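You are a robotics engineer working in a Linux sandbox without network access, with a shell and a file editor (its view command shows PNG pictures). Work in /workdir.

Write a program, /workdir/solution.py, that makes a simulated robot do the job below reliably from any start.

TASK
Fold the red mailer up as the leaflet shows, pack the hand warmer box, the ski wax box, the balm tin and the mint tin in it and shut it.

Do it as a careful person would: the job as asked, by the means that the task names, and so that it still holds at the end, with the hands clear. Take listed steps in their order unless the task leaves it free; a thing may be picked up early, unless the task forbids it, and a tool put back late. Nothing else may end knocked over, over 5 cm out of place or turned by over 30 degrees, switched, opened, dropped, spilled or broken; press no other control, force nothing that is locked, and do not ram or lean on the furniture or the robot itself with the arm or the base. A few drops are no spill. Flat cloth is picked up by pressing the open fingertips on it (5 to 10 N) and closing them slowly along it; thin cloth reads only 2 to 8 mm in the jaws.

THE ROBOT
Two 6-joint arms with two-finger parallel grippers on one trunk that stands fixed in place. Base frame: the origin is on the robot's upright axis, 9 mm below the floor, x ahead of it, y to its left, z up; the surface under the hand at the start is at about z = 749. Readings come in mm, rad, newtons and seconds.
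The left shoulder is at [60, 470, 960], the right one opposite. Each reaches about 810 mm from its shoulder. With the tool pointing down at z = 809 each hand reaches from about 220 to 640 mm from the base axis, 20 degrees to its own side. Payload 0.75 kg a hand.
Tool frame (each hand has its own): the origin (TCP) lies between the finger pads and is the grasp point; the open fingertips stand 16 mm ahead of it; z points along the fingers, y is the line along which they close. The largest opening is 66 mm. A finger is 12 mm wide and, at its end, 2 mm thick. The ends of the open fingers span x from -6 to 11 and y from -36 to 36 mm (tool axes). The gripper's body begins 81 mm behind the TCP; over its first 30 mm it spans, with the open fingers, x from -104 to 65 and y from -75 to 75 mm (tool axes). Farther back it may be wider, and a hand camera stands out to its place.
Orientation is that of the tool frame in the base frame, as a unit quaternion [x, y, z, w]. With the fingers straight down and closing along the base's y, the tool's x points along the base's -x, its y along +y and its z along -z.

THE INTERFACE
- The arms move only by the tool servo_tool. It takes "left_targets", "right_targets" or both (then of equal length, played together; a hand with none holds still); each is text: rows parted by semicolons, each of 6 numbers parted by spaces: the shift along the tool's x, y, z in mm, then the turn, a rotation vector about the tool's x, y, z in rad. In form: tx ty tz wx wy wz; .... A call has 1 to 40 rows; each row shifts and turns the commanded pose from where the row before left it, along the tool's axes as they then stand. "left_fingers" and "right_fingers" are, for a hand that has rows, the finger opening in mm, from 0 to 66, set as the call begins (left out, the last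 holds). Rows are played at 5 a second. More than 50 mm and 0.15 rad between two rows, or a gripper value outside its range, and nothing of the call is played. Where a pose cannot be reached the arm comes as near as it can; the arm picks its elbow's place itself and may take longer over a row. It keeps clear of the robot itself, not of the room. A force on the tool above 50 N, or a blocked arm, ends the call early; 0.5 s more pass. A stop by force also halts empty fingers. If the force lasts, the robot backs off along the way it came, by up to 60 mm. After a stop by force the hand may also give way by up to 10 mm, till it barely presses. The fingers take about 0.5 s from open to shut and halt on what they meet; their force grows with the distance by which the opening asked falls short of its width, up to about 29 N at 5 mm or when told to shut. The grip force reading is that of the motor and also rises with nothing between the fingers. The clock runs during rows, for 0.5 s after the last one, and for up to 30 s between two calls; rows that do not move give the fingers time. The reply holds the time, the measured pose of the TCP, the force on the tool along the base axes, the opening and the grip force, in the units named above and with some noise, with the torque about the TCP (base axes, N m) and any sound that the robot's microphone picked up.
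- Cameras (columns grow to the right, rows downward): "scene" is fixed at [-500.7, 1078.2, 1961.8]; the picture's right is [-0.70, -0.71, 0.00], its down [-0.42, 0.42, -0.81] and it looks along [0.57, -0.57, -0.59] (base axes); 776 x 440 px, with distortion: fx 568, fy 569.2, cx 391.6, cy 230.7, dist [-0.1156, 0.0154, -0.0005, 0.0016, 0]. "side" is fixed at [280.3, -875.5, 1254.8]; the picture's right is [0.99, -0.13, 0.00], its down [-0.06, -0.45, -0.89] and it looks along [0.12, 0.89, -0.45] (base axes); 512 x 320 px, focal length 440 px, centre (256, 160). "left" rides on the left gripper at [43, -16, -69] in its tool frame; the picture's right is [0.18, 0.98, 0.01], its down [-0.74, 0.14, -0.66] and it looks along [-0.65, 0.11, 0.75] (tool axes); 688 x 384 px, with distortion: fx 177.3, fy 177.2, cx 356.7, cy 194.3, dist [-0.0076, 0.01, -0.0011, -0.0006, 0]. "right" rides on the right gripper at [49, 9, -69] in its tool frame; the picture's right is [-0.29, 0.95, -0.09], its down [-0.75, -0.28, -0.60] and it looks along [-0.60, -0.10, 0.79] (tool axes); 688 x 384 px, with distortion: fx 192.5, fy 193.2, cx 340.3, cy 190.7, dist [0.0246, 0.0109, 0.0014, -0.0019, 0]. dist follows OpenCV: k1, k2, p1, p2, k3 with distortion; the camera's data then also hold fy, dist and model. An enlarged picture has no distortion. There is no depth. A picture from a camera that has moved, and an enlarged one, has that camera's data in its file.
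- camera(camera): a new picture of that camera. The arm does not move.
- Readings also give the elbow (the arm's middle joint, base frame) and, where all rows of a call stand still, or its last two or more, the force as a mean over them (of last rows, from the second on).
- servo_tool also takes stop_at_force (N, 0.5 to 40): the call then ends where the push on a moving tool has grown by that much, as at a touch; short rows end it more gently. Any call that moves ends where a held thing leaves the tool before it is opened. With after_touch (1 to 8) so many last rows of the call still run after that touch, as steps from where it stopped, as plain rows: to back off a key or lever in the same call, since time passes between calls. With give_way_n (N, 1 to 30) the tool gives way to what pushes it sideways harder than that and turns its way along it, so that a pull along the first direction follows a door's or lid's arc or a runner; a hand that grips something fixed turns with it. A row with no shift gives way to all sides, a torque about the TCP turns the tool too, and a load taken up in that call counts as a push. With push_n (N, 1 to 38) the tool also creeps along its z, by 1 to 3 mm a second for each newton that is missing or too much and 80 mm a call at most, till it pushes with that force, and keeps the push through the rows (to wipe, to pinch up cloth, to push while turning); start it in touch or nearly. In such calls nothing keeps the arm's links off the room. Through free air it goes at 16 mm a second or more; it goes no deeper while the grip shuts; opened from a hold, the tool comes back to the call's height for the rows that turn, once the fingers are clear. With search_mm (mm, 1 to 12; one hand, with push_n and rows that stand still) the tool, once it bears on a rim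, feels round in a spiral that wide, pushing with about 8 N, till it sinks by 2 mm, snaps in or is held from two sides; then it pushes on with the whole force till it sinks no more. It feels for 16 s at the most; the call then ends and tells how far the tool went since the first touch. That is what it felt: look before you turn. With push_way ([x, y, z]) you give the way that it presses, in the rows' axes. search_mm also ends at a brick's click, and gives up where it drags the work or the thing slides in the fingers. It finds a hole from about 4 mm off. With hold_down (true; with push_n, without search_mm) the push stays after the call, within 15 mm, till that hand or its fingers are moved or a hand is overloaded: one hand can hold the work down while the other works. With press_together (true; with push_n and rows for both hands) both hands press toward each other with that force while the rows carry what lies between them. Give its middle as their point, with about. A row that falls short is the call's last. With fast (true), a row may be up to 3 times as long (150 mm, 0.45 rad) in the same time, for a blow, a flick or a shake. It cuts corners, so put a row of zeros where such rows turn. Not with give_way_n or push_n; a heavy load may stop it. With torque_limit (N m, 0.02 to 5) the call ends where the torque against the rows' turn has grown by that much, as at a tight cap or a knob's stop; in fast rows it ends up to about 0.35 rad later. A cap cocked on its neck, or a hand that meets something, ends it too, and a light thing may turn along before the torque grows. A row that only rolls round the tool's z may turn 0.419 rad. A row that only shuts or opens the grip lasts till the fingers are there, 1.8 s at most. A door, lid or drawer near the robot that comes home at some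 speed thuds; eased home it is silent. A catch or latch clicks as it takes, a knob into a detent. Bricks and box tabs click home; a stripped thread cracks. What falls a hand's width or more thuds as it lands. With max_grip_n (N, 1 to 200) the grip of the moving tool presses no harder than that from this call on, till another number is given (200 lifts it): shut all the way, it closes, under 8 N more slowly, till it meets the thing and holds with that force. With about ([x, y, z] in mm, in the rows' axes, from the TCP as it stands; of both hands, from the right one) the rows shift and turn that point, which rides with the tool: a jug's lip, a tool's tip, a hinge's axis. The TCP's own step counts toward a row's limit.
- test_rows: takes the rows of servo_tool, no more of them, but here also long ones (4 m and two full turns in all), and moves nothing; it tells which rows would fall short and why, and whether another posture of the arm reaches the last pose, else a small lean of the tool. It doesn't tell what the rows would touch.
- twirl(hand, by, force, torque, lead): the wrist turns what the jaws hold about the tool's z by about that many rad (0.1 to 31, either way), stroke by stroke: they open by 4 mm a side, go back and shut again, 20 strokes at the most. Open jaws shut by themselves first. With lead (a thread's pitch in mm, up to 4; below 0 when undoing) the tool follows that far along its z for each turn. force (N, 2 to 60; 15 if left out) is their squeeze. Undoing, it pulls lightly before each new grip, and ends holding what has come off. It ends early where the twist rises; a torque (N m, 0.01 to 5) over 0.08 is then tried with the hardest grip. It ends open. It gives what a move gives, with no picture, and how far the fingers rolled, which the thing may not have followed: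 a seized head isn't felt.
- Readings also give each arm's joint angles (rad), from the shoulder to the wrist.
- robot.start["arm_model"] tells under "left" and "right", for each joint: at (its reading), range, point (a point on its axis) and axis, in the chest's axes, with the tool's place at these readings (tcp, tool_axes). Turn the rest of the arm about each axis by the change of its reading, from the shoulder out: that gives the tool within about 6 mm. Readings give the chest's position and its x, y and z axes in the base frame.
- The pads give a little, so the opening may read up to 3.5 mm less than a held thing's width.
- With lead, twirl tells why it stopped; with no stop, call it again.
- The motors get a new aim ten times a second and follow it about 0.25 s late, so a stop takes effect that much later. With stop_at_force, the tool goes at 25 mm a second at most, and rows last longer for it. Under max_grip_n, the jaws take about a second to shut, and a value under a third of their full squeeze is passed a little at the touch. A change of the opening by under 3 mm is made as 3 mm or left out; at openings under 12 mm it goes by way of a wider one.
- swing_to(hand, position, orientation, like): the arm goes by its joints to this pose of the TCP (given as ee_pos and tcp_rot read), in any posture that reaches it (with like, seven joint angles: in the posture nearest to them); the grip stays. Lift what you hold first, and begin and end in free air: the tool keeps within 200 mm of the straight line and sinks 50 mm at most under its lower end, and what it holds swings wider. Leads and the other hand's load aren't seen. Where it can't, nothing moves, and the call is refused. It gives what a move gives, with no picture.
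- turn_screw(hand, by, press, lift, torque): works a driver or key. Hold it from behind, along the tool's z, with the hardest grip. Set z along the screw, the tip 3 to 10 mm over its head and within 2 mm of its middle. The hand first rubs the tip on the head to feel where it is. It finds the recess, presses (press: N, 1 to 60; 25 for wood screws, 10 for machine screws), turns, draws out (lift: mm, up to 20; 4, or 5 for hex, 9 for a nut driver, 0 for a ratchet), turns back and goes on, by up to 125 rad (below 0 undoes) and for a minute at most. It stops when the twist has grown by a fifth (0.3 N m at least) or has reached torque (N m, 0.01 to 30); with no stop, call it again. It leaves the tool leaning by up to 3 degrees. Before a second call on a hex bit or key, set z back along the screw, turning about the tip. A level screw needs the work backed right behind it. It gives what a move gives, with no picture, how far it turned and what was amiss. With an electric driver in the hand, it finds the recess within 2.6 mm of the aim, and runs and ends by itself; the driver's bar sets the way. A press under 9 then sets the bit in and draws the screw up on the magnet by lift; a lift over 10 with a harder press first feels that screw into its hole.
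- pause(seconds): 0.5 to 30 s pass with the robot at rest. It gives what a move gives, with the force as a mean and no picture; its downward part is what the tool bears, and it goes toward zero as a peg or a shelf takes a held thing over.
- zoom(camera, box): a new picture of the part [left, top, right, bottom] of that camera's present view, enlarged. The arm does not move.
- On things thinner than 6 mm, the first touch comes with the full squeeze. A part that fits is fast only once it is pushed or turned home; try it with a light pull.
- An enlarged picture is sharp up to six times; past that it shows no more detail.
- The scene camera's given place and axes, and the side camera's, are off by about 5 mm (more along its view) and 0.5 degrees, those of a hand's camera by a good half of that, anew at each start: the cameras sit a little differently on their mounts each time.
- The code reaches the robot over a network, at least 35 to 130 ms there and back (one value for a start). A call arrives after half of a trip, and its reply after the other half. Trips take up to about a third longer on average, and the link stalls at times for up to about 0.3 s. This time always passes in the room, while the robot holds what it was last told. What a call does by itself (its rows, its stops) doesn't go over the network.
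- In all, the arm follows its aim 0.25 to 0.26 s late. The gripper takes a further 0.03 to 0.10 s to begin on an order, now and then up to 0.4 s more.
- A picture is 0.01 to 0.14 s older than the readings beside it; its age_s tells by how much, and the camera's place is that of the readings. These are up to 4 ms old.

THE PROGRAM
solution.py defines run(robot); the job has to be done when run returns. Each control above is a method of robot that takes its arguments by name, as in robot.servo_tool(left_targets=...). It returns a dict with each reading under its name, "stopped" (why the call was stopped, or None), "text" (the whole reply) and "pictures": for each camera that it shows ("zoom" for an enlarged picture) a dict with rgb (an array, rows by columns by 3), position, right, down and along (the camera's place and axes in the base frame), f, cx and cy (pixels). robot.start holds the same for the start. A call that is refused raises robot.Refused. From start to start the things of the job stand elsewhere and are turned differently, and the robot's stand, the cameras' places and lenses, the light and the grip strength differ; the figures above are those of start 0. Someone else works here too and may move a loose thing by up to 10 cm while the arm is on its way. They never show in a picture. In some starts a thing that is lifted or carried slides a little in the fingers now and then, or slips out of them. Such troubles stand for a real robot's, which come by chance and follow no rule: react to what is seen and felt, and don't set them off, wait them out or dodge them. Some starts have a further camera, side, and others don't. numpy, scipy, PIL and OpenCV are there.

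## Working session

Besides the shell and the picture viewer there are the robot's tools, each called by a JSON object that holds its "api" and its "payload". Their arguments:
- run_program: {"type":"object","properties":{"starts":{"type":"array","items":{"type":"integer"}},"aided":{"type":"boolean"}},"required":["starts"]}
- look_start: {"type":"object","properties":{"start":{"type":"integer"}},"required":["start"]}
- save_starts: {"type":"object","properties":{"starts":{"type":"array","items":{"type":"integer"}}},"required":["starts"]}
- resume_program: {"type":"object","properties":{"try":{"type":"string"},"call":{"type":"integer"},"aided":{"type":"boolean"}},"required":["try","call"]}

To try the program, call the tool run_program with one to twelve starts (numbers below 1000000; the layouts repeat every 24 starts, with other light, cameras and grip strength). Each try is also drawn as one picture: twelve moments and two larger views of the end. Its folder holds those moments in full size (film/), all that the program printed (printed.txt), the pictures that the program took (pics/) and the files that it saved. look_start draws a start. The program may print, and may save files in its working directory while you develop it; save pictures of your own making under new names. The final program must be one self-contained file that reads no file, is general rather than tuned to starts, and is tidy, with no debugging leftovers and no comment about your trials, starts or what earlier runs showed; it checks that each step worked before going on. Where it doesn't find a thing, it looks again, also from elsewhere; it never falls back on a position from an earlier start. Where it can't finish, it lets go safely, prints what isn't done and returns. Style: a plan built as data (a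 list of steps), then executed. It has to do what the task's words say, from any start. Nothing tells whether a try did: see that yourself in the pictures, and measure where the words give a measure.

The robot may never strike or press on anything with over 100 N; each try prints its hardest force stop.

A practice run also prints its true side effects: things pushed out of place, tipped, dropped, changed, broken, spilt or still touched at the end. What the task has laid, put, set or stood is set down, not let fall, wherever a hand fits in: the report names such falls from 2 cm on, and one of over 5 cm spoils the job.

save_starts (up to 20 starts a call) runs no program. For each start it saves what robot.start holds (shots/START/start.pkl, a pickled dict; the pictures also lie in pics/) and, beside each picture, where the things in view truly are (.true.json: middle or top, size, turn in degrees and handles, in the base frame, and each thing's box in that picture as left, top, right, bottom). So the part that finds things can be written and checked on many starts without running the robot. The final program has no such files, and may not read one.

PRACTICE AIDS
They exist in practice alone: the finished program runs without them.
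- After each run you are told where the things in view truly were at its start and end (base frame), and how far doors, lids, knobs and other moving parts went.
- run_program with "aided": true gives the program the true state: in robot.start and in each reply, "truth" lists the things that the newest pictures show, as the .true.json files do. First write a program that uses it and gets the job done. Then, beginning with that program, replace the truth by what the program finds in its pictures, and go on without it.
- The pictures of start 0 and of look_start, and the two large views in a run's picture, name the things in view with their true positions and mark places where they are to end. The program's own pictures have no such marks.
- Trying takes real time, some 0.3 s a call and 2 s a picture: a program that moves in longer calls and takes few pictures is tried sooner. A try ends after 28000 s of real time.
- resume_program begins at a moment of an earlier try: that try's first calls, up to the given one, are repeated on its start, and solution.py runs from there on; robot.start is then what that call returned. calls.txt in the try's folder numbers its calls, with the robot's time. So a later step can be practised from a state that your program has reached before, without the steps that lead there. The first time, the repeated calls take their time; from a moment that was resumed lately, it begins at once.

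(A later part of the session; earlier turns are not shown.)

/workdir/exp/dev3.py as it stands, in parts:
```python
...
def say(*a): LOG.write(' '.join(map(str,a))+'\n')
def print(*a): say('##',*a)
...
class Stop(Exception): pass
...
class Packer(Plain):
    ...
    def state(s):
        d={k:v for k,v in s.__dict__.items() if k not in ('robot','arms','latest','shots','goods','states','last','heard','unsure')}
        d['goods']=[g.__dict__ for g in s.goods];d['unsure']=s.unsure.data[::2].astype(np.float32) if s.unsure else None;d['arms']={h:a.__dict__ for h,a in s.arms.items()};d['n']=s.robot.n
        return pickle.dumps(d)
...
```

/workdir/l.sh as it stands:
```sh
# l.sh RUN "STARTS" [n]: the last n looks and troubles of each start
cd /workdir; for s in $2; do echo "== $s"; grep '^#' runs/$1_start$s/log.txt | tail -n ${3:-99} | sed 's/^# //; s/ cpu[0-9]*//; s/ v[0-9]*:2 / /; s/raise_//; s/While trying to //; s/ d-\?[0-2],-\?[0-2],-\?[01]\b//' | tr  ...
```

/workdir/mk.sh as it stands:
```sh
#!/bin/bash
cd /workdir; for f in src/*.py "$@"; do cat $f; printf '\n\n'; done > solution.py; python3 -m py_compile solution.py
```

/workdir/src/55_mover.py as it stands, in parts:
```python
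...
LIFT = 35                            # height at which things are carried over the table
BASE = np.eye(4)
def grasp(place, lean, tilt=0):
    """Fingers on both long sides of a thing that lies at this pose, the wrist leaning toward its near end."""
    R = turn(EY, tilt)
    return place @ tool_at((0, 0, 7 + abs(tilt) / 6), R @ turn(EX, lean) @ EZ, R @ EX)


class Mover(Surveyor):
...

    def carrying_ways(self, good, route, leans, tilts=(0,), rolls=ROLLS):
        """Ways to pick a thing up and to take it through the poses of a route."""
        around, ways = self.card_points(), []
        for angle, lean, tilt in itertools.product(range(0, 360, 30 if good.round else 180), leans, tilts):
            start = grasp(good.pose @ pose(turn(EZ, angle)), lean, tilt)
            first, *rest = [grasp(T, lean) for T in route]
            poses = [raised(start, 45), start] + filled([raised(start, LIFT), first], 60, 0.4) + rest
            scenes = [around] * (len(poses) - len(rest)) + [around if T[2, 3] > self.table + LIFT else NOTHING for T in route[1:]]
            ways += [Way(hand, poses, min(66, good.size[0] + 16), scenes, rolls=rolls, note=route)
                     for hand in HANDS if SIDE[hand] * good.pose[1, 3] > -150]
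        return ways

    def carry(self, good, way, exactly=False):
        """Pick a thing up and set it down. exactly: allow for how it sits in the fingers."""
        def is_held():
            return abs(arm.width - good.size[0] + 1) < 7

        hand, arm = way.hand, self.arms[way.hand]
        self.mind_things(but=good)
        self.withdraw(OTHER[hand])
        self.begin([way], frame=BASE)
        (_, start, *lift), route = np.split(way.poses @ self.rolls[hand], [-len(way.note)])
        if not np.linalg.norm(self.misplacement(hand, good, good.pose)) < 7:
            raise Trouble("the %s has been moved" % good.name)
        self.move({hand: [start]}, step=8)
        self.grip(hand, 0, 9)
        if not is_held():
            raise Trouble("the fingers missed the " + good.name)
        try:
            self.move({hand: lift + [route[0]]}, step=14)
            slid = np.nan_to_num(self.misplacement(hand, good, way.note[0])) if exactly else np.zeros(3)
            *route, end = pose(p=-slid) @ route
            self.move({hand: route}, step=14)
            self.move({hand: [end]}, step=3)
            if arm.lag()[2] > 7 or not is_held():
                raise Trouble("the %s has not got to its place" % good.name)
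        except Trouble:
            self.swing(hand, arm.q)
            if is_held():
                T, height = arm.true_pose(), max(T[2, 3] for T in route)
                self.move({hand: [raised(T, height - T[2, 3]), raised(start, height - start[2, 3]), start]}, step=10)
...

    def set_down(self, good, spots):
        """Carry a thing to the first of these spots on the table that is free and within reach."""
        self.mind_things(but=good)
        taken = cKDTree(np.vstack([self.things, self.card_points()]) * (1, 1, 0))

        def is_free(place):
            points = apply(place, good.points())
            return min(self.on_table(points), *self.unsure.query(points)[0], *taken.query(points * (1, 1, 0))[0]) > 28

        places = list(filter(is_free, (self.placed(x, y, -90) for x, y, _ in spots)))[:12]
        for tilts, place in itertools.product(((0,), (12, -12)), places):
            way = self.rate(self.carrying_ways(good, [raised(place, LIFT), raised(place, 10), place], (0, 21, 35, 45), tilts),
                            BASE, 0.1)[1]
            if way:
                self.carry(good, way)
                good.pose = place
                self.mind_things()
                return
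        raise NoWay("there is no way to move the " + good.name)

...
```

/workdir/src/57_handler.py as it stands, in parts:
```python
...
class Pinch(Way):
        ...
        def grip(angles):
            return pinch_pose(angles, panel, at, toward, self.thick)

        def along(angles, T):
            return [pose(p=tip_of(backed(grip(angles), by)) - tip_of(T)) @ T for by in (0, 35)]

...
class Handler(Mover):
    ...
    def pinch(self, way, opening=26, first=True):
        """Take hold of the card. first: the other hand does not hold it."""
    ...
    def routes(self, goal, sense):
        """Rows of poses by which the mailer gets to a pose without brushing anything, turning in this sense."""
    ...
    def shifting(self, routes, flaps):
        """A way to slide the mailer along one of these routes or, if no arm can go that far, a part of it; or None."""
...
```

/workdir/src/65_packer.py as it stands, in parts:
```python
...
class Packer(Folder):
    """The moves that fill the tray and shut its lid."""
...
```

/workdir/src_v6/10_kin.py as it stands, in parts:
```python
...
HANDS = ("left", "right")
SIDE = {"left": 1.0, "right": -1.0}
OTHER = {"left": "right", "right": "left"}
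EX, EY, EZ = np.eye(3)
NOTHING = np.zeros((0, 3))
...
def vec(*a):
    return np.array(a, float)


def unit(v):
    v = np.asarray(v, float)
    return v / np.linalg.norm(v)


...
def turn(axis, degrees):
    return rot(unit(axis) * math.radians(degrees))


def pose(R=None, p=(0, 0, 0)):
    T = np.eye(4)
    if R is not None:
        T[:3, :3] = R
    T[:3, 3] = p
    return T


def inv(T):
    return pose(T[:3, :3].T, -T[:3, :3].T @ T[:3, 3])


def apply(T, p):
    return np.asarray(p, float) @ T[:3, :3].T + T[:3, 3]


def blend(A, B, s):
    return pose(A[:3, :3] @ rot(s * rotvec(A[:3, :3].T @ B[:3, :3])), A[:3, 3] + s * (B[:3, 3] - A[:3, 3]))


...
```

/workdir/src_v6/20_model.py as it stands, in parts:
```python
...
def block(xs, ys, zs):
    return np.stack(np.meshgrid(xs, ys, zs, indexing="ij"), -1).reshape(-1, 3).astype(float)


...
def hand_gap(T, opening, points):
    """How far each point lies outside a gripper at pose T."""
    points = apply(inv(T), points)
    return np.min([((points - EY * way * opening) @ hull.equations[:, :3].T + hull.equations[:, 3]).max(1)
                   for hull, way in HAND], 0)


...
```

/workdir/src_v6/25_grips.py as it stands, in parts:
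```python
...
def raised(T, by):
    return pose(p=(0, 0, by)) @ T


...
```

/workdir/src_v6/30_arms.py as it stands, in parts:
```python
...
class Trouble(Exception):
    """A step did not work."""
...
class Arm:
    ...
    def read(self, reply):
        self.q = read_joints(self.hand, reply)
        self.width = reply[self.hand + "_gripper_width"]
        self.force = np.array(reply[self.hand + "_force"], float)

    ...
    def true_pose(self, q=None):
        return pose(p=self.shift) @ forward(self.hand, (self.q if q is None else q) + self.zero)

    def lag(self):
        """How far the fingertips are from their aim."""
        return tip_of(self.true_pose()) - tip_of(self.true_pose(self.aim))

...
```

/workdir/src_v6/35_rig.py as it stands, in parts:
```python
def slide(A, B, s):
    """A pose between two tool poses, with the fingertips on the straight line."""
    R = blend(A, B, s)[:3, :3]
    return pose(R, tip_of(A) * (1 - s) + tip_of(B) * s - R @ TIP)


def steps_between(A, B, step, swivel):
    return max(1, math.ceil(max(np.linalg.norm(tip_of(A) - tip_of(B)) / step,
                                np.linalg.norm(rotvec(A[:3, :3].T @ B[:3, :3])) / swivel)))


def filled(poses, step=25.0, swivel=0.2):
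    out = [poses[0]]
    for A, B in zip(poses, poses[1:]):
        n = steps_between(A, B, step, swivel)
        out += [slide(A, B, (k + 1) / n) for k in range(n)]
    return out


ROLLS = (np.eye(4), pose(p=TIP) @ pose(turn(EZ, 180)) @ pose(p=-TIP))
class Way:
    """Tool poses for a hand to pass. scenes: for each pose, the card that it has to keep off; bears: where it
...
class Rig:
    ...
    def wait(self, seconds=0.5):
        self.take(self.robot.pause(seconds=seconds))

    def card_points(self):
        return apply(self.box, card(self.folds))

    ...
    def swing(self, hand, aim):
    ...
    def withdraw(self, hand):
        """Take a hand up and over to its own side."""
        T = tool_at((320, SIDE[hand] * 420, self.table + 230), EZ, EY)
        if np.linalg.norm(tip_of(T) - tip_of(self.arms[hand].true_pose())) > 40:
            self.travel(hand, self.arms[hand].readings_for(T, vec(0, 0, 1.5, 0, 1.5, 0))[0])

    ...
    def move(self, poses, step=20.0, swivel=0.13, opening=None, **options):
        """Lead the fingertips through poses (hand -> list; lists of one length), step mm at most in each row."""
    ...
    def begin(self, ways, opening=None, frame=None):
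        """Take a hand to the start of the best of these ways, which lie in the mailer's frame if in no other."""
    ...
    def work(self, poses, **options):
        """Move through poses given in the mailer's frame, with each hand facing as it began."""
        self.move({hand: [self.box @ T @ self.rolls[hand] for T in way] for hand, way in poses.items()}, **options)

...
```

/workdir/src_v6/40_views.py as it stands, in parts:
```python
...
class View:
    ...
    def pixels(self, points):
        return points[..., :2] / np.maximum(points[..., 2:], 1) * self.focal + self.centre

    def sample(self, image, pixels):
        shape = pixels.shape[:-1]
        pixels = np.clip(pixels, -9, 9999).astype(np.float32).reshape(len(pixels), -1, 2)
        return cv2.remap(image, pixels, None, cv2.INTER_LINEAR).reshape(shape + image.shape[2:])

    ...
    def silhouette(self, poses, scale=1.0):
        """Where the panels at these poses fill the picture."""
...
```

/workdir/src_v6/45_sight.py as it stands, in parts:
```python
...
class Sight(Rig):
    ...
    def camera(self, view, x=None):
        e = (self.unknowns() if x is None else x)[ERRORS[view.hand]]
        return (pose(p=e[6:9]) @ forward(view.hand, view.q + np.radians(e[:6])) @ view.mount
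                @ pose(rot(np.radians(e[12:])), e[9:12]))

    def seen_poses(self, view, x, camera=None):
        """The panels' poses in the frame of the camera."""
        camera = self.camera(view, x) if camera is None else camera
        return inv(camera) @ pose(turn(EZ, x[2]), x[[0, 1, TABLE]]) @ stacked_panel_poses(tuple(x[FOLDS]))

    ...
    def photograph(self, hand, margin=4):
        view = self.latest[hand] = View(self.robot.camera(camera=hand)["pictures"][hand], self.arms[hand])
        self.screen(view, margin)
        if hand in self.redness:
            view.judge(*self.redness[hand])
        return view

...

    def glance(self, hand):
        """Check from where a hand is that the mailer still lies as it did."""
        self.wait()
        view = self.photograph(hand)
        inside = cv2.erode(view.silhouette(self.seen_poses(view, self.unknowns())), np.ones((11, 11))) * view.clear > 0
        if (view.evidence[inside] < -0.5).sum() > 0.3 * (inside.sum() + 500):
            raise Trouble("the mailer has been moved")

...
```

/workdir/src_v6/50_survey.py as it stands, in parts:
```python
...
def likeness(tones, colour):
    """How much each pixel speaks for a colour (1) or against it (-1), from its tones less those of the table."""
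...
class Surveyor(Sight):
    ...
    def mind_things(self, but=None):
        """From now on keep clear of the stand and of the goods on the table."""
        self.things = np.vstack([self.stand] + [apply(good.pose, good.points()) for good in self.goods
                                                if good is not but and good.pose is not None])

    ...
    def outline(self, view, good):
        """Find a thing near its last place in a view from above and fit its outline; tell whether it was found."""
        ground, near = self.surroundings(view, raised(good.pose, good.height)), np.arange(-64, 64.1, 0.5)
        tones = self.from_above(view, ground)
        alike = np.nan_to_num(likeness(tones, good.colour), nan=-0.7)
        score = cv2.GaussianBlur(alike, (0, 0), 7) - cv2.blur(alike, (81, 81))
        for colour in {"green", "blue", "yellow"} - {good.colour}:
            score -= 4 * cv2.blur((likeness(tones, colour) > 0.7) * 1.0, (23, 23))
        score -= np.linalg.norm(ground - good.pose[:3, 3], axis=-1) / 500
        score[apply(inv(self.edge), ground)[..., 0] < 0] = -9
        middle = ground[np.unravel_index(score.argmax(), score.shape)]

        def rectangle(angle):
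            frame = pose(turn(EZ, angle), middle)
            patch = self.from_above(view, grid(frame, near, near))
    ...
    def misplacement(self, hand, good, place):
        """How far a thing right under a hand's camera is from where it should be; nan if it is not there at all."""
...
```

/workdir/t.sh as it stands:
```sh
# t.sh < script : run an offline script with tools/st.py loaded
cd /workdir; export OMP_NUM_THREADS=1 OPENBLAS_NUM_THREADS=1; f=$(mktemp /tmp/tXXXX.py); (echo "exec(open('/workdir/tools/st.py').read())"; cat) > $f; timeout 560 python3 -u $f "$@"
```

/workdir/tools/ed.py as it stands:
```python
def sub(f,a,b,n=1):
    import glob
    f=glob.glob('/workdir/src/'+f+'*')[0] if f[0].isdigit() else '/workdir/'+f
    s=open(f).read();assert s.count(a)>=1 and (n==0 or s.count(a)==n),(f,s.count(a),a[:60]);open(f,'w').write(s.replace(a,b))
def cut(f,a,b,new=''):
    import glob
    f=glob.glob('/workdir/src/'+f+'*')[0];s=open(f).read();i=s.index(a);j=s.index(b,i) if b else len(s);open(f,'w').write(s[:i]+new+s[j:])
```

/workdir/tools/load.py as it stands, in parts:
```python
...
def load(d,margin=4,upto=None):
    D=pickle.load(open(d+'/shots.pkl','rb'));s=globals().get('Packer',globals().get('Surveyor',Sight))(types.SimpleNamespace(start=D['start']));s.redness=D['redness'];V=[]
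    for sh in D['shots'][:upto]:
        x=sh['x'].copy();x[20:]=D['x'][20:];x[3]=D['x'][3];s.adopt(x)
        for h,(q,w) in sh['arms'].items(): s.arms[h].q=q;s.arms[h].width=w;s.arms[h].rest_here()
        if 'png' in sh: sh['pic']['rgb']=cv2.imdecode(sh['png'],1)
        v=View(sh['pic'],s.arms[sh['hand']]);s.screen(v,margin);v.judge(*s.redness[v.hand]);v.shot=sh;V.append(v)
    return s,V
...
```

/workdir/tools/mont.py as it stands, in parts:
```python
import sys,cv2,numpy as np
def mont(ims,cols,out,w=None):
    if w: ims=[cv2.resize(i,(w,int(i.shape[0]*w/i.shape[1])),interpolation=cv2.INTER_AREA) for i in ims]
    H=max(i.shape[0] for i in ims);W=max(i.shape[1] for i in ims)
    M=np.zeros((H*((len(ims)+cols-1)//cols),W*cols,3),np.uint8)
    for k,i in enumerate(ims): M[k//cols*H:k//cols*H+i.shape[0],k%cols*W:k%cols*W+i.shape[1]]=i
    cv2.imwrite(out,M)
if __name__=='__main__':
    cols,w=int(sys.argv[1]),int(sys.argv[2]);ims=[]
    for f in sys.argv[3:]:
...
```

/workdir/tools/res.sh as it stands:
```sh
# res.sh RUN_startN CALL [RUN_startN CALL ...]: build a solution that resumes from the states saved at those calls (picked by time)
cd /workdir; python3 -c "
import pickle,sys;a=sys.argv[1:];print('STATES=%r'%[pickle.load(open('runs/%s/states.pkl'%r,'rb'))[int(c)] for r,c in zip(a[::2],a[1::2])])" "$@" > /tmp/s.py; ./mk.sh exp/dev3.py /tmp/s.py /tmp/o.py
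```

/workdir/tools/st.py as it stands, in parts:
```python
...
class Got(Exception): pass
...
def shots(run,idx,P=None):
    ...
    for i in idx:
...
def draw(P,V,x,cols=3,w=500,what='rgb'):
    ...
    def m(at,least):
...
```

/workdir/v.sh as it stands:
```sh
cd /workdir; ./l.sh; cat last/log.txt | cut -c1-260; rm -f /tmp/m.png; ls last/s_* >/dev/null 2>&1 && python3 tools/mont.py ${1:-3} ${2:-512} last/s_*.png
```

```bash
cd /workdir; ./t.sh <<'E'
P,V=shots('081_start23',[96,97],state('081_start23',605))
A,B=[P.arms['right'].true_pose(v.q) for v in V]
for T in (A,B): print(inv(P.box)@T)
pts=P.card_points()
print([round(hand_gap(slide(raised(A,35),B,s),50,pts).min()) for s in np.linspace(0,1,11)])
draw(P,V,V[1].sh['x'],cols=2,w=600)
cv2.imwrite('/tmp/m.png',np.vstack([cv2.imread('/tmp/m.png'),cv2.resize(np.hstack([v.rgb for v in V]).astype(np.uint8),(1200,335))[...,::-1]]))
E
```

```text
[[  0.2  -1.    0.1 360.7]
 [ -0.9  -0.2  -0.4 217.1]
 [  0.4  -0.   -0.9  65.1]
 [  0.    0.    0.    1. ]]
[[  0.    1.   -0.  214.8]
 [  0.9  -0.    0.4 -32.6]
 [  0.4  -0.   -0.9  55.5]
 [  0.    0.    0.    1. ]]
[182, 179, 146, 90, 74, 9, 16, 33, 36, 36, 50]Traceback (most recent call last):
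  File "/tmp/tQ6FF.py", line 7, in <module>
    draw(P,V,V[1].sh['x'],cols=2,w=600)
    ~~~~^^^^^^^^^^^^^^^^^^^^^^^^^^^^^^^
  File "<string>", line 61, in draw
    return umr_minimum(a, axis, None, out, keepdims, initial, where)
ValueError: zero-size array to reduction operation minimum which has no identity
```

View /tmp/m.png

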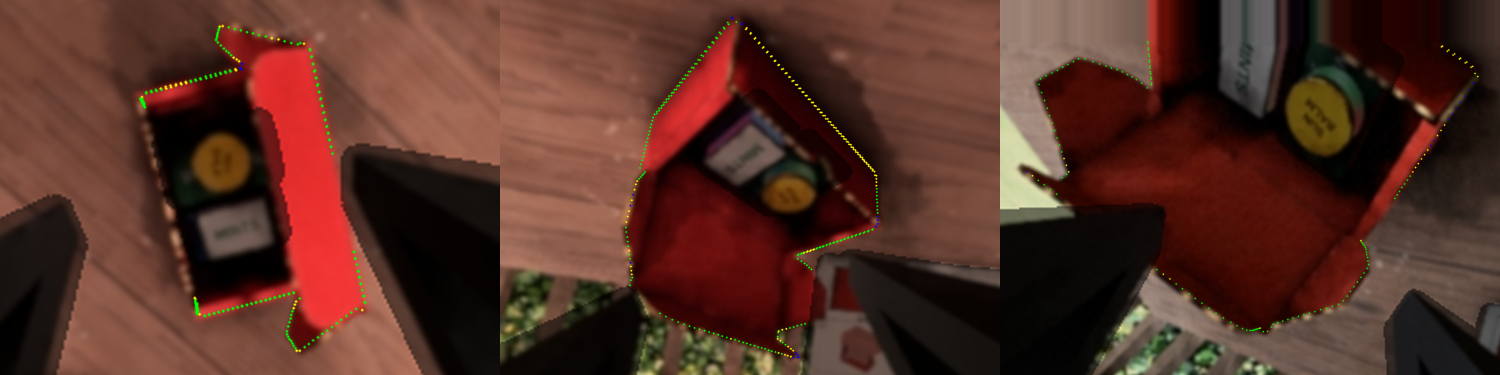

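```bash
cd /workdir; ./t.sh <<'E'
ims=[]
for run,idx in (('081_start23',[97]),('081_start21',[102])):
    P,V=shots(run,idx,state(run,605));v=V[0]
    m=v.silhouette(P.seen_poses(v,v.sh['x']));im=(v.rgb*(0.5+0.5*v.clear[...,None])).astype(np.uint8).copy()
    cv2.drawContours(im,cv2.findContours(m,cv2.RETR_LIST,1)[0],-1,(0,255,0),1);ims.append(im)
cv2.imwrite('/tmp/m.png',np.hstack(ims)[...,::-1])
E
cat src/40_views.py | sed -n '25,118p'
```

```text
    return np.einsum("nij,nj->ni", poses[:, :3, :3], points) + poses[:, :3, 3]


class View:
    """A picture without its distortion. Points given to it are in the frame of its camera."""

    def __init__(self, picture, arm=None):
        self.focal = vec(picture["f"], picture.get("fy", picture["f"]))
        self.centre = vec(picture["cx"], picture["cy"]) - 0.5
        lens = np.array([(self.focal[0], 0, self.centre[0]), (0, self.focal[1], self.centre[1]), (0, 0, 1)])
        bend = np.array(picture.get("dist", np.zeros(5)), float)
        rgb = np.ascontiguousarray(picture["rgb"], np.float32)
        self.rgb = cv2.GaussianBlur(cv2.undistort(rgb, lens, bend), (0, 0), 0.6)
        self.clear = (cv2.undistort(np.ones(rgb.shape[:2], np.float32), lens, bend) > 0.99).astype(np.uint8)
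        self.redness = tone(self.rgb[..., 0]) - tone(self.rgb[..., 1])
        self.plain = None            # the tones of the bare table
        u, _, v = np.linalg.svd(np.array([picture["right"], picture["down"], picture["along"]], float).T)
        self.given = pose(u @ v, picture["position"])
        if arm:
            self.hand, self.q = arm.hand, arm.q
            self.mount = inv(forward(arm.hand, arm.q)) @ self.given

    def judge(self, table, card):
        """From the redness of the table and of the card: how much each pixel speaks for card (1) or against (-1)."""
        red, green = self.rgb[..., 0], self.rgb[..., 1]
        evidence = np.clip((self.redness - 0.55 * table - 0.45 * card) / (0.2 * (card - table)), -1, 1)
        lit = np.where(evidence > 0, red - 15, green - 8) / 20
        self.evidence = (evidence * np.clip(lit, 0, 1) * self.clear).astype(np.float32)
        self.coarse = cv2.resize(self.evidence, None, fx=0.5, fy=0.5, interpolation=cv2.INTER_AREA)
        self.excess = np.maximum(red + 15 - 345 / (1 + np.exp(-tone(green) - table)), 0).astype(np.float32)

    def pixels(self, points):
        return points[..., :2] / np.maximum(points[..., 2:], 1) * self.focal + self.centre

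    def sample(self, image, pixels):
        shape = pixels.shape[:-1]
        pixels = np.clip(pixels, -9, 9999).astype(np.float32).reshape(len(pixels), -1, 2)
        return cv2.remap(image, pixels, None, cv2.INTER_LINEAR).reshape(shape + image.shape[2:])

    def hide(self, corners, margin=4):
        """Mark what a convex body covers."""
        front, rear = corners[corners[:, 2] > 4], corners[corners[:, 2] <= 4]
        if len(front):
            a, b = front[:, None], rear[None]
            cuts = (a + (b - a) * (a[..., 2:] - 4) / (a[..., 2:] - b[..., 2:])).reshape(-1, 3)
            hull = cv2.convexHull(np.clip(self.pixels(np.vstack([front, cuts])), -2e4, 2e4).astype(np.int32))
            cv2.fillPoly(self.clear, [hull], 0)
            cv2.polylines(self.clear, [hull], True, 0, 2 * margin)

    def silhouette(self, poses, scale=1.0):
        """Where the panels at these poses fill the picture."""
        mask = np.zeros([round(n * scale) for n in self.clear.shape], np.uint8)
        pixels = (self.pixels(carried(poses[CORNER_PANEL], CORNER_POINT)) + 0.5) * scale - 0.5
        pixels = np.clip(pixels * 16, -1e5, 1e5).astype(np.int32)
        for corners in CORNER_RANGE:
            cv2.fillConvexPoly(mask, pixels[corners], 1, shift=4)
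        return mask

    def contour(self, poses):
        """The rim points that stand out against the background: panel, point, pixel and outward way in the picture."""
        height = -np.einsum("ni,ni->n", poses[:, :3, 2], poses[:, :3, 3])
        facing = np.sign(height)
        face = np.where(RIM_ON_CREASE, -1, facing[RIM_PANEL])
        points, poses_of = RIM_POINT + np.outer(face, EZ * CARD / 2), poses[RIM_PANEL]
        local = carried(poses_of, points)
        pixels = self.pixels(local)
        way = self.pixels(carried(poses_of, points + RIM_WAY)) - pixels
        outward = way[:, ::-1] * (-1, 1) * (facing[RIM_PANEL] / (np.linalg.norm(way, axis=1) + 1e-9))[:, None]
        beyond = 2 + 3 * self.focal[0] / np.maximum(local[:, 2:], 1)
        probes = (self.pixels(carried(poses_of, RIM_POINT))[:, None]
                  + outward[:, None] * (beyond * (0, 0, 0, 1) + (-2.5, 0.7, 2.5, 0))[..., None])
        keep = ((self.sample(self.silhouette(poses, 3), probes * 3 + 1) == (1, 0, 0, 0)).all(1)
                & self.sample(self.clear, probes).all(1) & (local[:, 2] > 30)
                & (np.abs(height)[RIM_PANEL] > 0.15 * np.linalg.norm(local, axis=1)))
        return RIM_PANEL[keep], points[keep], pixels[keep], outward[keep]

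    def edges(self, pixels, outward, reach):
        """How far outward of each pixel the red ends, within reach; nan where it does not."""
        steps = np.arange(-reach - 2, reach + 2.1, 0.5)
        lines = pixels[:, None] + outward[:, None] * steps[:, None]
        excess, evidence = self.sample(self.excess, lines), self.sample(self.evidence, lines)
        fall = excess[:, 2:-4] - excess[:, 4:-2]
        before, fall, after = fall[:, :-2], fall[:, 1:-1], fall[:, 2:]
        is_edge = (evidence[:, :-8] > 0.3) & (evidence[:, 8:] < -0.3) & (fall >= before) & (fall > after)
        merit = is_edge * fall / (1 + (steps[4:-4] / reach) ** 2)
        best = np.arange(len(pixels)), merit.argmax(1)
        peak = (after - before)[best] / (4 * (2 * fall - before - after)[best] + 1e-9)
        return np.where(merit[best] > 1.5, steps[4:-4][best[1]] + peak, np.nan)

    def contradictions(self, pixels, outward, depth):
        """How many rim points have red outside them or none inside; the card's cut edges are not red."""
        outside, inside, deeper = (self.sample(self.evidence, pixels + outward * by)
                                   for by in (2, -2, -2 - 5 * self.focal[0] / depth))
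        return ((outside > 0.5) | (np.maximum(inside, deeper) < -0.5)).sum()
```

View /tmp/m.png

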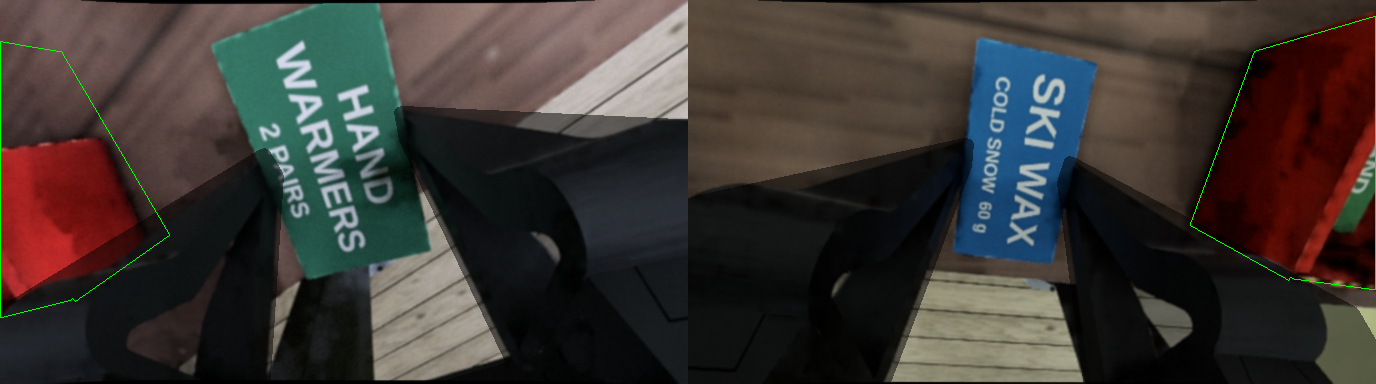

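```bash
cd /workdir; ./t.sh <<'E'
for d in sorted(glob.glob('runs/081_start*')+glob.glob('runs/078_start1*')):
    run=d[5:];S=pickle.load(open(d+'/shots.pkl','rb'))['shots']
    idx=[i for i,s in enumerate(S) if 'glance' in s['why'] or ('mis' in s and s['mis'][2][2,3]>s['x'][3]+20)]
    P=state(run,300);P,V=shots(run,idx,P);out=[]
    for i,v in zip(idx,V):
        inside=cv2.erode(v.silhouette(P.seen_poses(v,v.sh['x'])),np.ones((11,11)))*v.clear>0
        out.append(((v.evidence[inside]<-0.5).sum()/(inside.sum()+500),i,v.sh['why'][0][:6]+'/'+v.sh['why'][1][:8]))
    print(run,['%.2f v%d %s'%o for o in sorted(out)[::-1][:3]])
E
```

```text
078_start10 ['0.36 v116 shift/fold', '0.27 v122 shift/fold', '0.21 v103 <lambd/pack']
078_start12 ['0.22 v98 shift/fold', '0.19 v115 run/fold_fla', '0.17 v118 shift/fold']
078_start13 ['0.24 v144 shut/tuck_win', '0.21 v137 run/fold_fla', '0.19 v121 <lambd/pack']
078_start14 ['0.23 v128 shut/tuck_win', '0.18 v106 <lambd/pack', '0.16 v115 shift/fold']
078_start15 ['0.36 v120 run/fold_fla', '0.28 v126 shut/tuck_win', '0.18 v112 <lambd/pack']
078_start17 ['0.32 v137 shift/fold', '0.28 v132 <lambd/pack', '0.22 v140 run/fold_fla']
081_start18 ['0.25 v122 shut/tuck_win', '0.18 v116 run/fold_fla', '0.14 v119 shift/fold']
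081_start19 ['0.38 v116 run/fold_fla', '0.28 v122 shut/tuck_win', '0.22 v119 shift/fold']
081_start20 ['0.26 v157 <lambd/pack', '0.26 v166 shut/tuck_win', '0.17 v98 shift/fold']
081_start21 ['0.34 v115 shift/fold', '0.19 v128 shut/tuck_win', '0.18 v112 <lambd/pack']
081_start22 ['0.31 v133 shift/fold', '0.23 v130 <lambd/pack', '0.19 v120 <lambd/pack']
081_start23 ['0.98 v115 <lambd/pack', '0.32 v97 <lambd/pack', '0.05 v53 raise_/fold']
081_start25 ['0.26 v127 shut/tuck_win', '0.20 v114 <lambd/pack', '0.15 v104 <lambd/pack']
081_start27 ['0.26 v128 <lambd/pack', '0.25 v140 shut/tuck_win', '0.22 v123 <lambd/pack']
081_start28 ['0.30 v131 shift/fold', '0.27 v140 shut/tuck_win', '0.25 v137 shift/fold']
081_start32 ['0.37 v139 run/fold_fla', '0.27 v146 shut/tuck_win', '0.20 v143 shift/fold']
```

```bash
cd /workdir; ./t.sh <<'E'
run='081_start20';S=pickle.load(open('runs/'+run+'/shots.pkl','rb'))['shots']
idx=[i for i,s in enumerate(S) if 660<s['n']<830 and 'spot' in s['why'] and 'look_round' not in s['why']];print([(i,S[i]['n']) for i in idx])
P=state(run,690);g=P.goods[3];print(g.pose[:3,3],g.size,S[idx[-1]]['items']['mint tin'])
P,V=shots(run,idx,P);ims=[];p0=g.pose
for v in V[:12]:
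    g.pose=p0;ok=P.outline(v,g);print(ok,g.pose[:2,3],g.size,end=';')
    px=v.pixels(apply(inv(P.camera(v)),apply(p0,EZ*17)));ims.append(cv2.resize(cv2.getRectSubPix(v.rgb*(0.5+0.5*v.clear[...,None]).astype(np.float32),(160,160),tuple(px.tolist())),(240,240)))
cv2.imwrite('/tmp/m.png',np.vstack([np.hstack(ims[:6]),np.hstack(ims[6:12])])[...,::-1])
E
```

```text
[(110, 683), (111, 686), (112, 689), (121, 718), (122, 721), (123, 724), (124, 727), (127, 738), (128, 741), (129, 744), (138, 777), (139, 780), (140, 783), (141, 786), (144, 796), (145, 800), (146, 804)]
[ 520.  -410.   737.9] [41. 61.] {'name': 'mint tin', 'centre': [521.0, -413.0, 746.0], 'size': [63.0, 42.0, 16.0], 'yaw': 1.0, 'tilt': 0, 'foot_top_z': [738.0, 754.0]}
False [ 598.9 -511. ] [41. 61.];False [ 447.1 -570.9] [41. 61.];True [ 524.5 -409.9] [44.  62.5];False [ 547.5 -531.9] [44.  62.5];True [ 523.2 -409.5] [41.5 61. ];True [ 523.  -411.1] [42.  60.5];True [ 524.2 -411.4] [42.5 62. ];True [ 524.  -411.3] [43.5 63.5];True [ 529.  -410.7] [44.  52.5];True [ 529.  -411.9] [43.5 52.5];False [ 577.2 -506.6] [43.5 52.5];False [ 428.5 -575. ] [43.5 52.5];[ WARN:0@3.985] global loadsave.cpp:1063 imwrite_ Unsupported depth image for selected encoder is fallbacked to CV_8U.
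```

View /tmp/m.png

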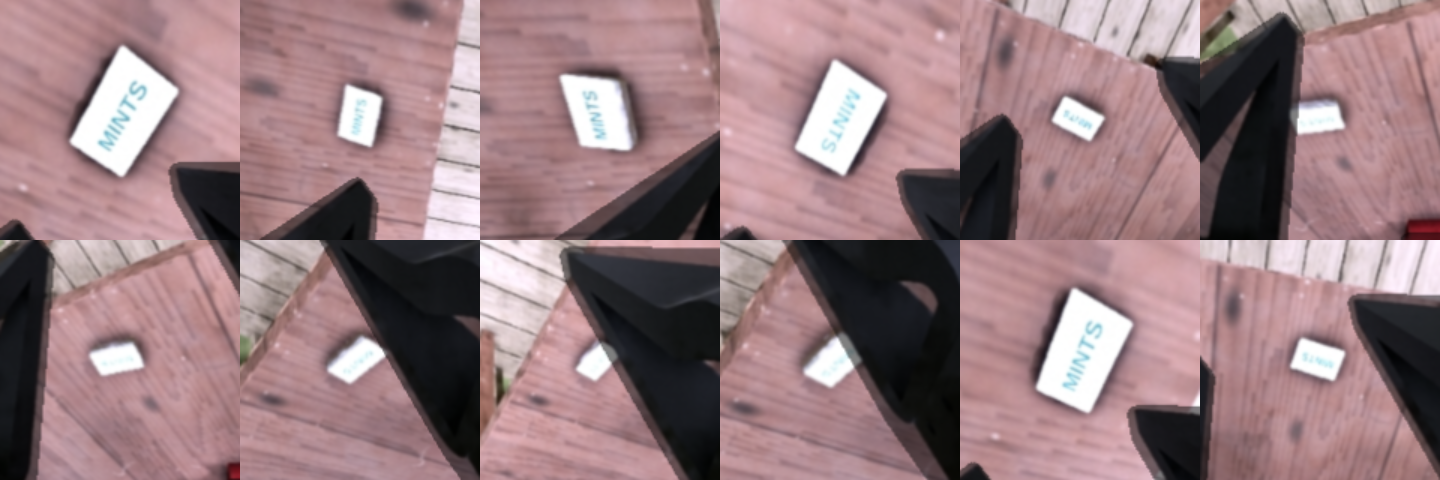

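```bash
cd /workdir; cat > /tmp/e.py <<'E'
exec(open('/workdir/tools/ed.py').read())
sub('50','''        score = cv2.GaussianBlur(alike, (0, 0), 7) - cv2.blur(alike, (81, 81))
''','''        ring = np.abs(np.hypot(*np.mgrid[-70:71:2, -70:71:2]) - good.usual[1] / 2 - 20) < 7
        foreign = 2.5 * (alike > 0) + 0.4 * ~(likeness(tones, "table") > 0)
        score = cv2.GaussianBlur(alike, (0, 0), 7) - cv2.blur(alike, (81, 81)) - cv2.filter2D(foreign, -1, ring / ring.sum())
''')
cut('55','    def carrying_ways','    def set_down','''    def carrying_ways(self, good, route, leans, tilts=(0,), rolls=ROLLS):
        """Ways to pick a thing up and to take it through the poses of a route. On the way there the mailer is given
        a wide berth; the hand turns early, late or all along."""
        around, ways = self.card_points(), []
        berth = np.vstack([around[k::6] + turn(EZ, 60 * k) @ EX * 32 for k in range(6)])
        for angle, lean, tilt in itertools.product(range(0, 360, 30 if good.round else 180), leans, tilts):
            start = grasp(good.pose @ pose(turn(EZ, angle)), lean, tilt)
            up, first, *rest = raised(start, LIFT), *[grasp(T, lean) for T in route]
            for turned in (0.5, 0.9, 0.1)[:1 if good.round else 3]:
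                halfway = pose(blend(up, first, turned)[:3, :3], blend(up, first, 0.5)[:3, 3])
                transit = filled([up, halfway, first], 50, 0.3)
                scenes = [around] * 3 + [berth] * (len(transit) - 1)
                scenes += [around if T[2, 3] > self.table + LIFT else NOTHING for T in route[1:]]
                ways += [Way(hand, [raised(start, 45), start] + transit + rest, min(66, good.size[0] + 16), scenes,
                             rolls=rolls, note=route) for hand in HANDS if SIDE[hand] * good.pose[1, 3] > -150]
        return ways

    def carry(self, good, way, exactly=False):
        """Pick a thing up and set it down, or else put it back. exactly: allow for how it sits in the fingers."""
        def is_held():
            return abs(arm.width - good.size[0] + 1) < 7

        hand, arm = way.hand, self.arms[way.hand]
        self.mind_things(but=good)
        self.withdraw(OTHER[hand])
        self.begin([way], frame=BASE)
        (_, start, *transit), route = np.split(way.poses @ self.rolls[hand], [1 - len(way.note)])
        if not np.linalg.norm(self.misplacement(hand, good, good.pose)) < 7:
            raise Trouble("the %s has been moved" % good.name)
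        self.move({hand: [start]}, step=8)
        self.grip(hand, 0, 9)
        if not is_held():
            raise Trouble("the fingers missed the " + good.name)
        try:
            self.move({hand: transit}, step=14)
            if exactly:
                route = pose(p=-np.nan_to_num(self.misplacement(hand, good, way.note[0]))) @ route
                self.check_place(self.latest[hand])
            self.move({hand: route[:-1]}, step=14)
            self.move({hand: route[-1:]}, step=3)
            if arm.lag()[2] > 7 or not is_held():
                raise Trouble("the %s has not got to its place" % good.name)
        except Trouble:
            self.swing(hand, arm.q)
            if is_held():
                path = [start, *transit, *route]
                reached = np.argmin([steps_between(T, arm.true_pose(), 1, 0.02) for T in path])
                self.move({hand: path[reached::-1]}, step=10)
            raise
        self.grip(hand, min(66, arm.width + 7))
        self.move({hand: [raised(route[-1], max(T[2, 3] for T in way.note) - way.note[-1][2, 3])]})

''')
sub('45','''    def glance(self, hand):
        """Check from where a hand is that the mailer still lies as it did."""
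        self.wait()
        view = self.photograph(hand)
        inside''','''    def glance(self, hand):
        self.wait()
        self.check_place(self.photograph(hand))

    def check_place(self, view):
        """Check in one view that the mailer still lies as it did."""
        inside''')
E
python3 /tmp/e.py; ./t.sh <<'E'
for d in sorted(glob.glob('runs/081_start*')+glob.glob('runs/078_start1*')):
    run=d[5:];S=pickle.load(open(d+'/shots.pkl','rb'))['shots'];D=pickle.load(open(d+'/states.pkl','rb'))
    idx=[i for i,s in enumerate(S) if s['n']>min(D) and ('glance' in s['why'] or ('mis' in s and s['mis'][2][2,3]>s['x'][3]+20))];out=[]
    for i in idx[-9:]:
        P,(v,)=shots(run,[i],state(run,S[i]['n']))
        inside=cv2.erode(v.silhouette(P.seen_poses(v,v.sh['x'])),np.ones((11,11)))*v.clear>0
        out.append((v.evidence[inside]<-0.5).sum()/(inside.sum()+500))
    idx=[i for i,s in enumerate(S) if 'spot' in s['why'] and 'look_round' not in s['why']]
    P,V=shots(run,idx,state(run,min(D)));n=bad=0
    for v in V:
        C=P.camera(v)
        for g in P.goods:
            t=v.sh['items'].get(g.name)
            if not t: continue
            p=vec(*t['centre'][:2],P.table)
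            if np.abs(apply(inv(P.box),p)[:2]).max()<70 or np.linalg.norm(C[:3,3]-p)>300 or unit(C[:3,3]-p)[2]<.9: continue
            if v.sample(v.clear,v.pixels(apply(inv(C),p+block((-45,0,45),(-45,0,45),(17,))))).min()==0: continue
            g.pose=pose(p=p+(15,-10,0));ok=P.outline(v,g);n+=1
            if not ok or np.linalg.norm(g.pose[:2,3]-p[:2])>14: bad+=1;print('  ',g.name,v.sh['n'],ok,g.pose[:2,3]-p[:2])
    print(run,'%.2f'%max(out),n,bad)
E
```

```text
078_start10 0.06 9 0
078_start12 0.06 5 0
   balm tin 114 False [ 1.3 -1.9]
078_start13 0.06 9 1
078_start14 0.08 11 0
078_start15 0.02 9 0
078_start17 0.04 7 0
081_start18 0.03 7 0
081_start19 0.03 9 0
081_start20 0.04 9 0
081_start21 0.03 9 0
081_start22 0.05 10 0
081_start23 0.98 9 0
081_start25 0.05 7 0
081_start27 0.05 15 0
081_start28 0.03 8 0
081_start32 0.03 8 0
```

```bash
cd /workdir; sed -i 's/> 0.3 \* (inside.sum() + 500)/> 0.18 * (inside.sum() + 500)/' src/45*; cat > tools/creep.py <<'E'
for d in sorted(sum((glob.glob('runs/%s_start*'%r) for r in sys.argv[1:]),[])):
    S=pickle.load(open(d+'/shots.pkl','rb'))['shots'];L={}
    for s in S:
        if 'look' in s: L[s['look'][0]]=s
    out=[]
    for s in L.values():
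        if 'mint tin' not in s['items']: continue
        p=[apply(inv(s['tbox']),s['items'][n]['centre']) for n in ('hand warmer box','ski wax box','balm tin','mint tin')]
        if abs(p[3][0])<80 and abs(p[3][1])<50: out.append(s['why'][-5][:2]+' %d,%d,%d,%d'%tuple(round(a[1]) for a in p))
    print(d[5:].replace('start',''),[S[-1]['items'][n]['size'][0] for n in ('hand warmer box','ski wax box')],' | '.join(out[:6]))
E
./t.sh 078 081 < tools/creep.py
```

```text
078_0 [87.0, 75.0] pa 7,12,5,9 | fo 5,11,3,8 | sh 5,12,4,8 | sh -1,-10,-23,-17 | re -1,-10,-23,-17
078_10 [89.0, 78.0] pa 5,11,5,7 | sh 6,11,6,7 | fo 5,11,5,7 | sh 5,10,4,6 | sh 5,10,4,5
078_12 [79.0, 74.0] pa 10,13,5,4 | fo 10,12,5,4 | sh 10,12,5,3 | re -8,-8,-24,-17
078_13 [86.0, 80.0] pa 8,8,11,8 | sh 7,9,10,8 | fo 7,9,10,8 | sh 8,8,11,8 | sh 1,8,22,14 | re 1,9,24,14
078_14 [78.0, 77.0] pa 10,10,6,7 | fo 9,11,6,7 | sh 10,11,6,7 | sh 9,9,5,5
078_15 [87.0, 84.0] pa 6,8,8,6 | fo 5,8,8,6 | sh 5,8,7,6 | sh -3,-5,-21,-15 | re -3,-5,-21,-15
078_17 [83.0, 84.0] pa 8,7,5,6 | sh 9,8,6,7 | fo 9,8,5,7 | sh 8,8,5,7 | sh 6,7,7,12
078_5 [89.0, 74.0] pa 5,13,7,6 | fo 4,12,6,5 | sh 6,14,7,6 | sh 3,3,25,-7 | re 3,3,24,-7
078_6 [90.0, 77.0] pa 5,11,8,3 | fo 4,11,7,2 | sh 4,11,7,2 | sh 1,-4,-22,-16 | re 1,-4,-22,-16
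078_9 [83.0, 82.0] pa 8,9,7,5 | fo 8,9,7,6 | sh 9,9,8,6 | sh 3,5,3,12 | re 3,5,3,12
081_18 [84.0, 74.0] pa 8,13,8,8 | fo 8,13,6,7 | sh 7,13,7,7 | sh 8,13,6,8
081_19 [89.0, 86.0] pa 6,6,7,6 | fo 5,6,6,6 | sh 4,7,4,7 | sh 5,7,5,6
081_20 [83.0, 86.0] pa 7,7,8,7 | fo 7,7,8,7 | sh 7,7,6,6 | sh 6,5,6,5
081_21 [88.0, 80.0] pa 6,9,6,7 | sh 6,10,6,7 | fo 5,9,5,6 | sh -2,10,-5,6 | sh -2,9,-5,6 | sh -2,9,-5,5
081_22 [90.0, 83.0] pa 5,8,5,7 | sh 5,8,6,7 | fo 5,9,6,8 | sh 5,8,6,7 | sh 5,9,5,8
081_23 [88.0, 81.0] 
081_25 [83.0, 74.0] pa 8,14,8,7 | fo 7,12,7,6 | sh 7,13,6,5 | sh 7,13,6,7 | sh 7,13,6,7
081_27 [82.0, 83.0] pa 8,9,8,5 | sh 8,8,8,5 | fo 9,8,9,6 | sh 9,8,9,5 | sh 8,5,8,2
081_28 [80.0, 86.0] pa 10,7,6,9 | sh 11,7,6,10 | fo 10,6,5,8 | sh 10,7,5,9 | sh 10,7,5,9
081_32 [91.0, 79.0] pa 4,11,9,11 | fo 4,10,8,10 | sh 3,10,8,10 | sh 2,9,7,9
```

```bash
cd /workdir; cat > /tmp/o.py <<'E'
STOP_AFTER=1
def shift(s,goal):
    home=s.box.copy()
    def items(): return ' '.join('%d,%d'%tuple(apply(inv(s.tbox),s.titems[g.name]['centre'])[:2].round()) for g in s.goods)
    way=s.shifting(list(itertools.islice(s.routes(goal,-1),10)),[]);say('#',way.hand,items())
    s.pinch(way);held=way.poses[2]
    for step,up in ((5,3),(5,9),(12,9),(12,3)):
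        for route in (way.route,way.route[::-1][1:]+[np.eye(4)]):
            s.work({way.hand:[raised(T,up-3)@held for T in route[:-1]]+[route[-1]@held]},step=step);s.photograph(way.hand);say('#',step,up,items(),s.m)
    raise Stop()
Packer.shift=shift
E
tools/res.sh 081_start21 795
```

```text
(no output)
```

{"api": "resume_program", "payload": {"try": "081_start21", "call": 794, "aided": true}}

```text
start 21: the program ran to its end; ended at 1474 s after 25 calls; force stops 0; side effects: post box right side is still touched; post box right inner is still touched; picture: runs/082_start21/film.png
truly, at the start (base frame, mm): red mailer middle [491.0, -148.0, 738.0], turned 90.0 degrees; hand warmer box middle [374.0, -428.0, 746.0], turned 107.0 degrees; red mailer inside top [487.0, -148.0, 740.0], turned 90.0 degrees; ski wax box middle [422.0, 155.0, 746.0], turned 58.0 degrees; balm tin middle [612.0, 227.0, 746.0], turned -142.0 degrees; mint tin middle [511.0, -485.0, 745.0], turned -179.0 degrees; red mailer left back ear middle [413.0, -260.0, 738.0], turned to 0.0 degrees (shut 90.0, open 0.0); red mailer left wall top middle [492.0, -302.0, 738.0], turned to -0.0 degrees (shut 90.0, open 0.0); red mailer left inner wall middle [492.0, -334.0, 738.0], turned to -0.0 degrees (shut 90.0, open 0.0); red mailer left lid wing middle [332.0, -252.0, 738.0], turned to 0.0 degrees (shut 90.0, open 0.0); red mailer left outer wall middle [492.0, -270.0, 738.0], turned to -0.0 degrees (shut 90.0, open 0.0); red mailer back wall middle [410.0, -148.0, 738.0], turned to -0.0 degrees (shut 90.0, open 0.0); red mailer left front ear middle [571.0, -260.0, 738.0], turned to -0.0 degrees (shut 90.0, open 0.0); red mailer right lid wing middle [331.0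, -45.0, 738.0], turned to 0.0 degrees (shut 90.0, open 0.0); red mailer lid middle [332.0, -149.0, 738.0], turned to -0.0 degrees (shut 90.0, open 0.0); red mailer right back ear middle [411.0, -36.0, 738.0], turned to 0.0 degrees (shut 90.0, open 0.0)
truly, at the end (base frame, mm): red mailer middle [389.0, 14.0, 738.0], turned -94.0 degrees; hand warmer box middle [397.0, 41.0, 749.0], turned 176.0 degrees; red mailer inside top [393.0, 14.0, 740.0], turned -94.0 degrees; ski wax box middle [397.0, -18.0, 749.0], turned 176.0 degrees; balm tin middle [400.0, 36.0, 766.0], turned 158.0 degrees; mint tin middle [395.0, -21.0, 767.0], turned -5.0 degrees; red mailer right wall top middle [383.0, -76.0, 797.0], turned to 78.5 degrees (shut 90.0, open 0.0); red mailer right inner wall middle [383.0, -73.0, 770.0], turned to 101.9 degrees (shut 90.0, open 0.0); red mailer right outer wall middle [383.0, -79.0, 768.0], turned to 90.0 degrees (shut 90.0, open 0.0); red mailer right front ear middle [354.0, -74.0, 766.0], turned to 89.5 degrees (shut 90.0, open 0.0); red mailer right back ear middle [412.0, -78.0, 766.0], turned to 89.5 degrees (shut 90.0, open 0.0); red mailer right lid wing middle [417.0, -82.0, 847.0], turned to 55.6 degrees (shut 90.0, open 0.0); red mailer front wall middle [337.0, 18.0, 767.0], turned to 89.5 degrees (shut 90.0, open 0.0); red mailer back wall middle [441.0, 10.0, 768.0], turned to 89.7 degrees (shut 90.0, open 0.0); red mailer lid middle [441.0, 10.0, 846.0], turned to -0.6 degrees (shut 90.0, open 0.0); red mailer tuck flap middle [421.0, 12.0, 910.0], turned to 57.9 degrees (shut 90.0, open 0.0)
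truly, parts that move: red mailer left back ear turns from 90 (shut) to 0 (open) degrees: 0 at the start, -1.4 to 130.9 on the way, 89.4 at the end; red mailer left wall top turns from 90 (shut) to 0 (open) degrees: -0 at the start, -0 to 100 on the way, 92.3 at the end; red mailer left inner wall turns from 90 (shut) to 0 (open) degrees: -0 at the start, -0 to 106.9 on the way, 87 at the end; red mailer left lid wing turns from 90 (shut) to 0 (open) degrees: 0 at the start, 0 to 110.7 on the way, 56 at the end; red mailer left outer wall turns from 90 (shut) to 0 (open) degrees: -0 at the start, -2 to 90.4 on the way, 89.5 at the end; red mailer back wall turns from 90 (shut) to 0 (open) degrees: -0 at the start, -0.1 to 135.9 on the way, 89.7 at the end; red mailer left front ear turns from 90 (shut) to 0 (open) degrees: -0 at the start, -24.2 to 145.1 on the way, 89.4 at the end; red mailer right lid wing turns from 90 (shut) to 0 (open) degrees: 0 at the start, 0 to 110.4 on the way, 55.6 at the end
```

```bash
cd /workdir; grep "^#" runs/082_start21/log.txt
```

```text
# right -30,5 31,9 -27,5 32,6
# 5 3 -30,5 31,9 -28,5 31,6 ([449.0, -54.0, 738.0], -107.0, 0)
# 5 3 -30,6 30,10 -27,6 31,8 ([386.0, 14.0, 738.0], -93.0, 0)
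# 5 9 -30,6 29,10 -27,5 31,7 ([451.0, -54.0, 738.0], -108.0, 0)
# 5 9 -29,5 31,10 -26,5 32,7 ([387.0, 15.0, 738.0], -93.0, 0)
# 12 9 -30,5 30,9 -27,5 32,6 ([451.0, -56.0, 738.0], -108.0, 0)
# 12 9 -30,5 30,10 -26,5 32,7 ([386.0, 16.0, 738.0], -93.0, 0)
# 12 3 -30,5 30,9 -26,4 31,6 ([449.0, -54.0, 738.0], -107.0, 0)
# 12 3 -27,6 31,10 -23,9 34,8 ([389.0, 14.0, 738.0], -94.0, 0)
## stop
```

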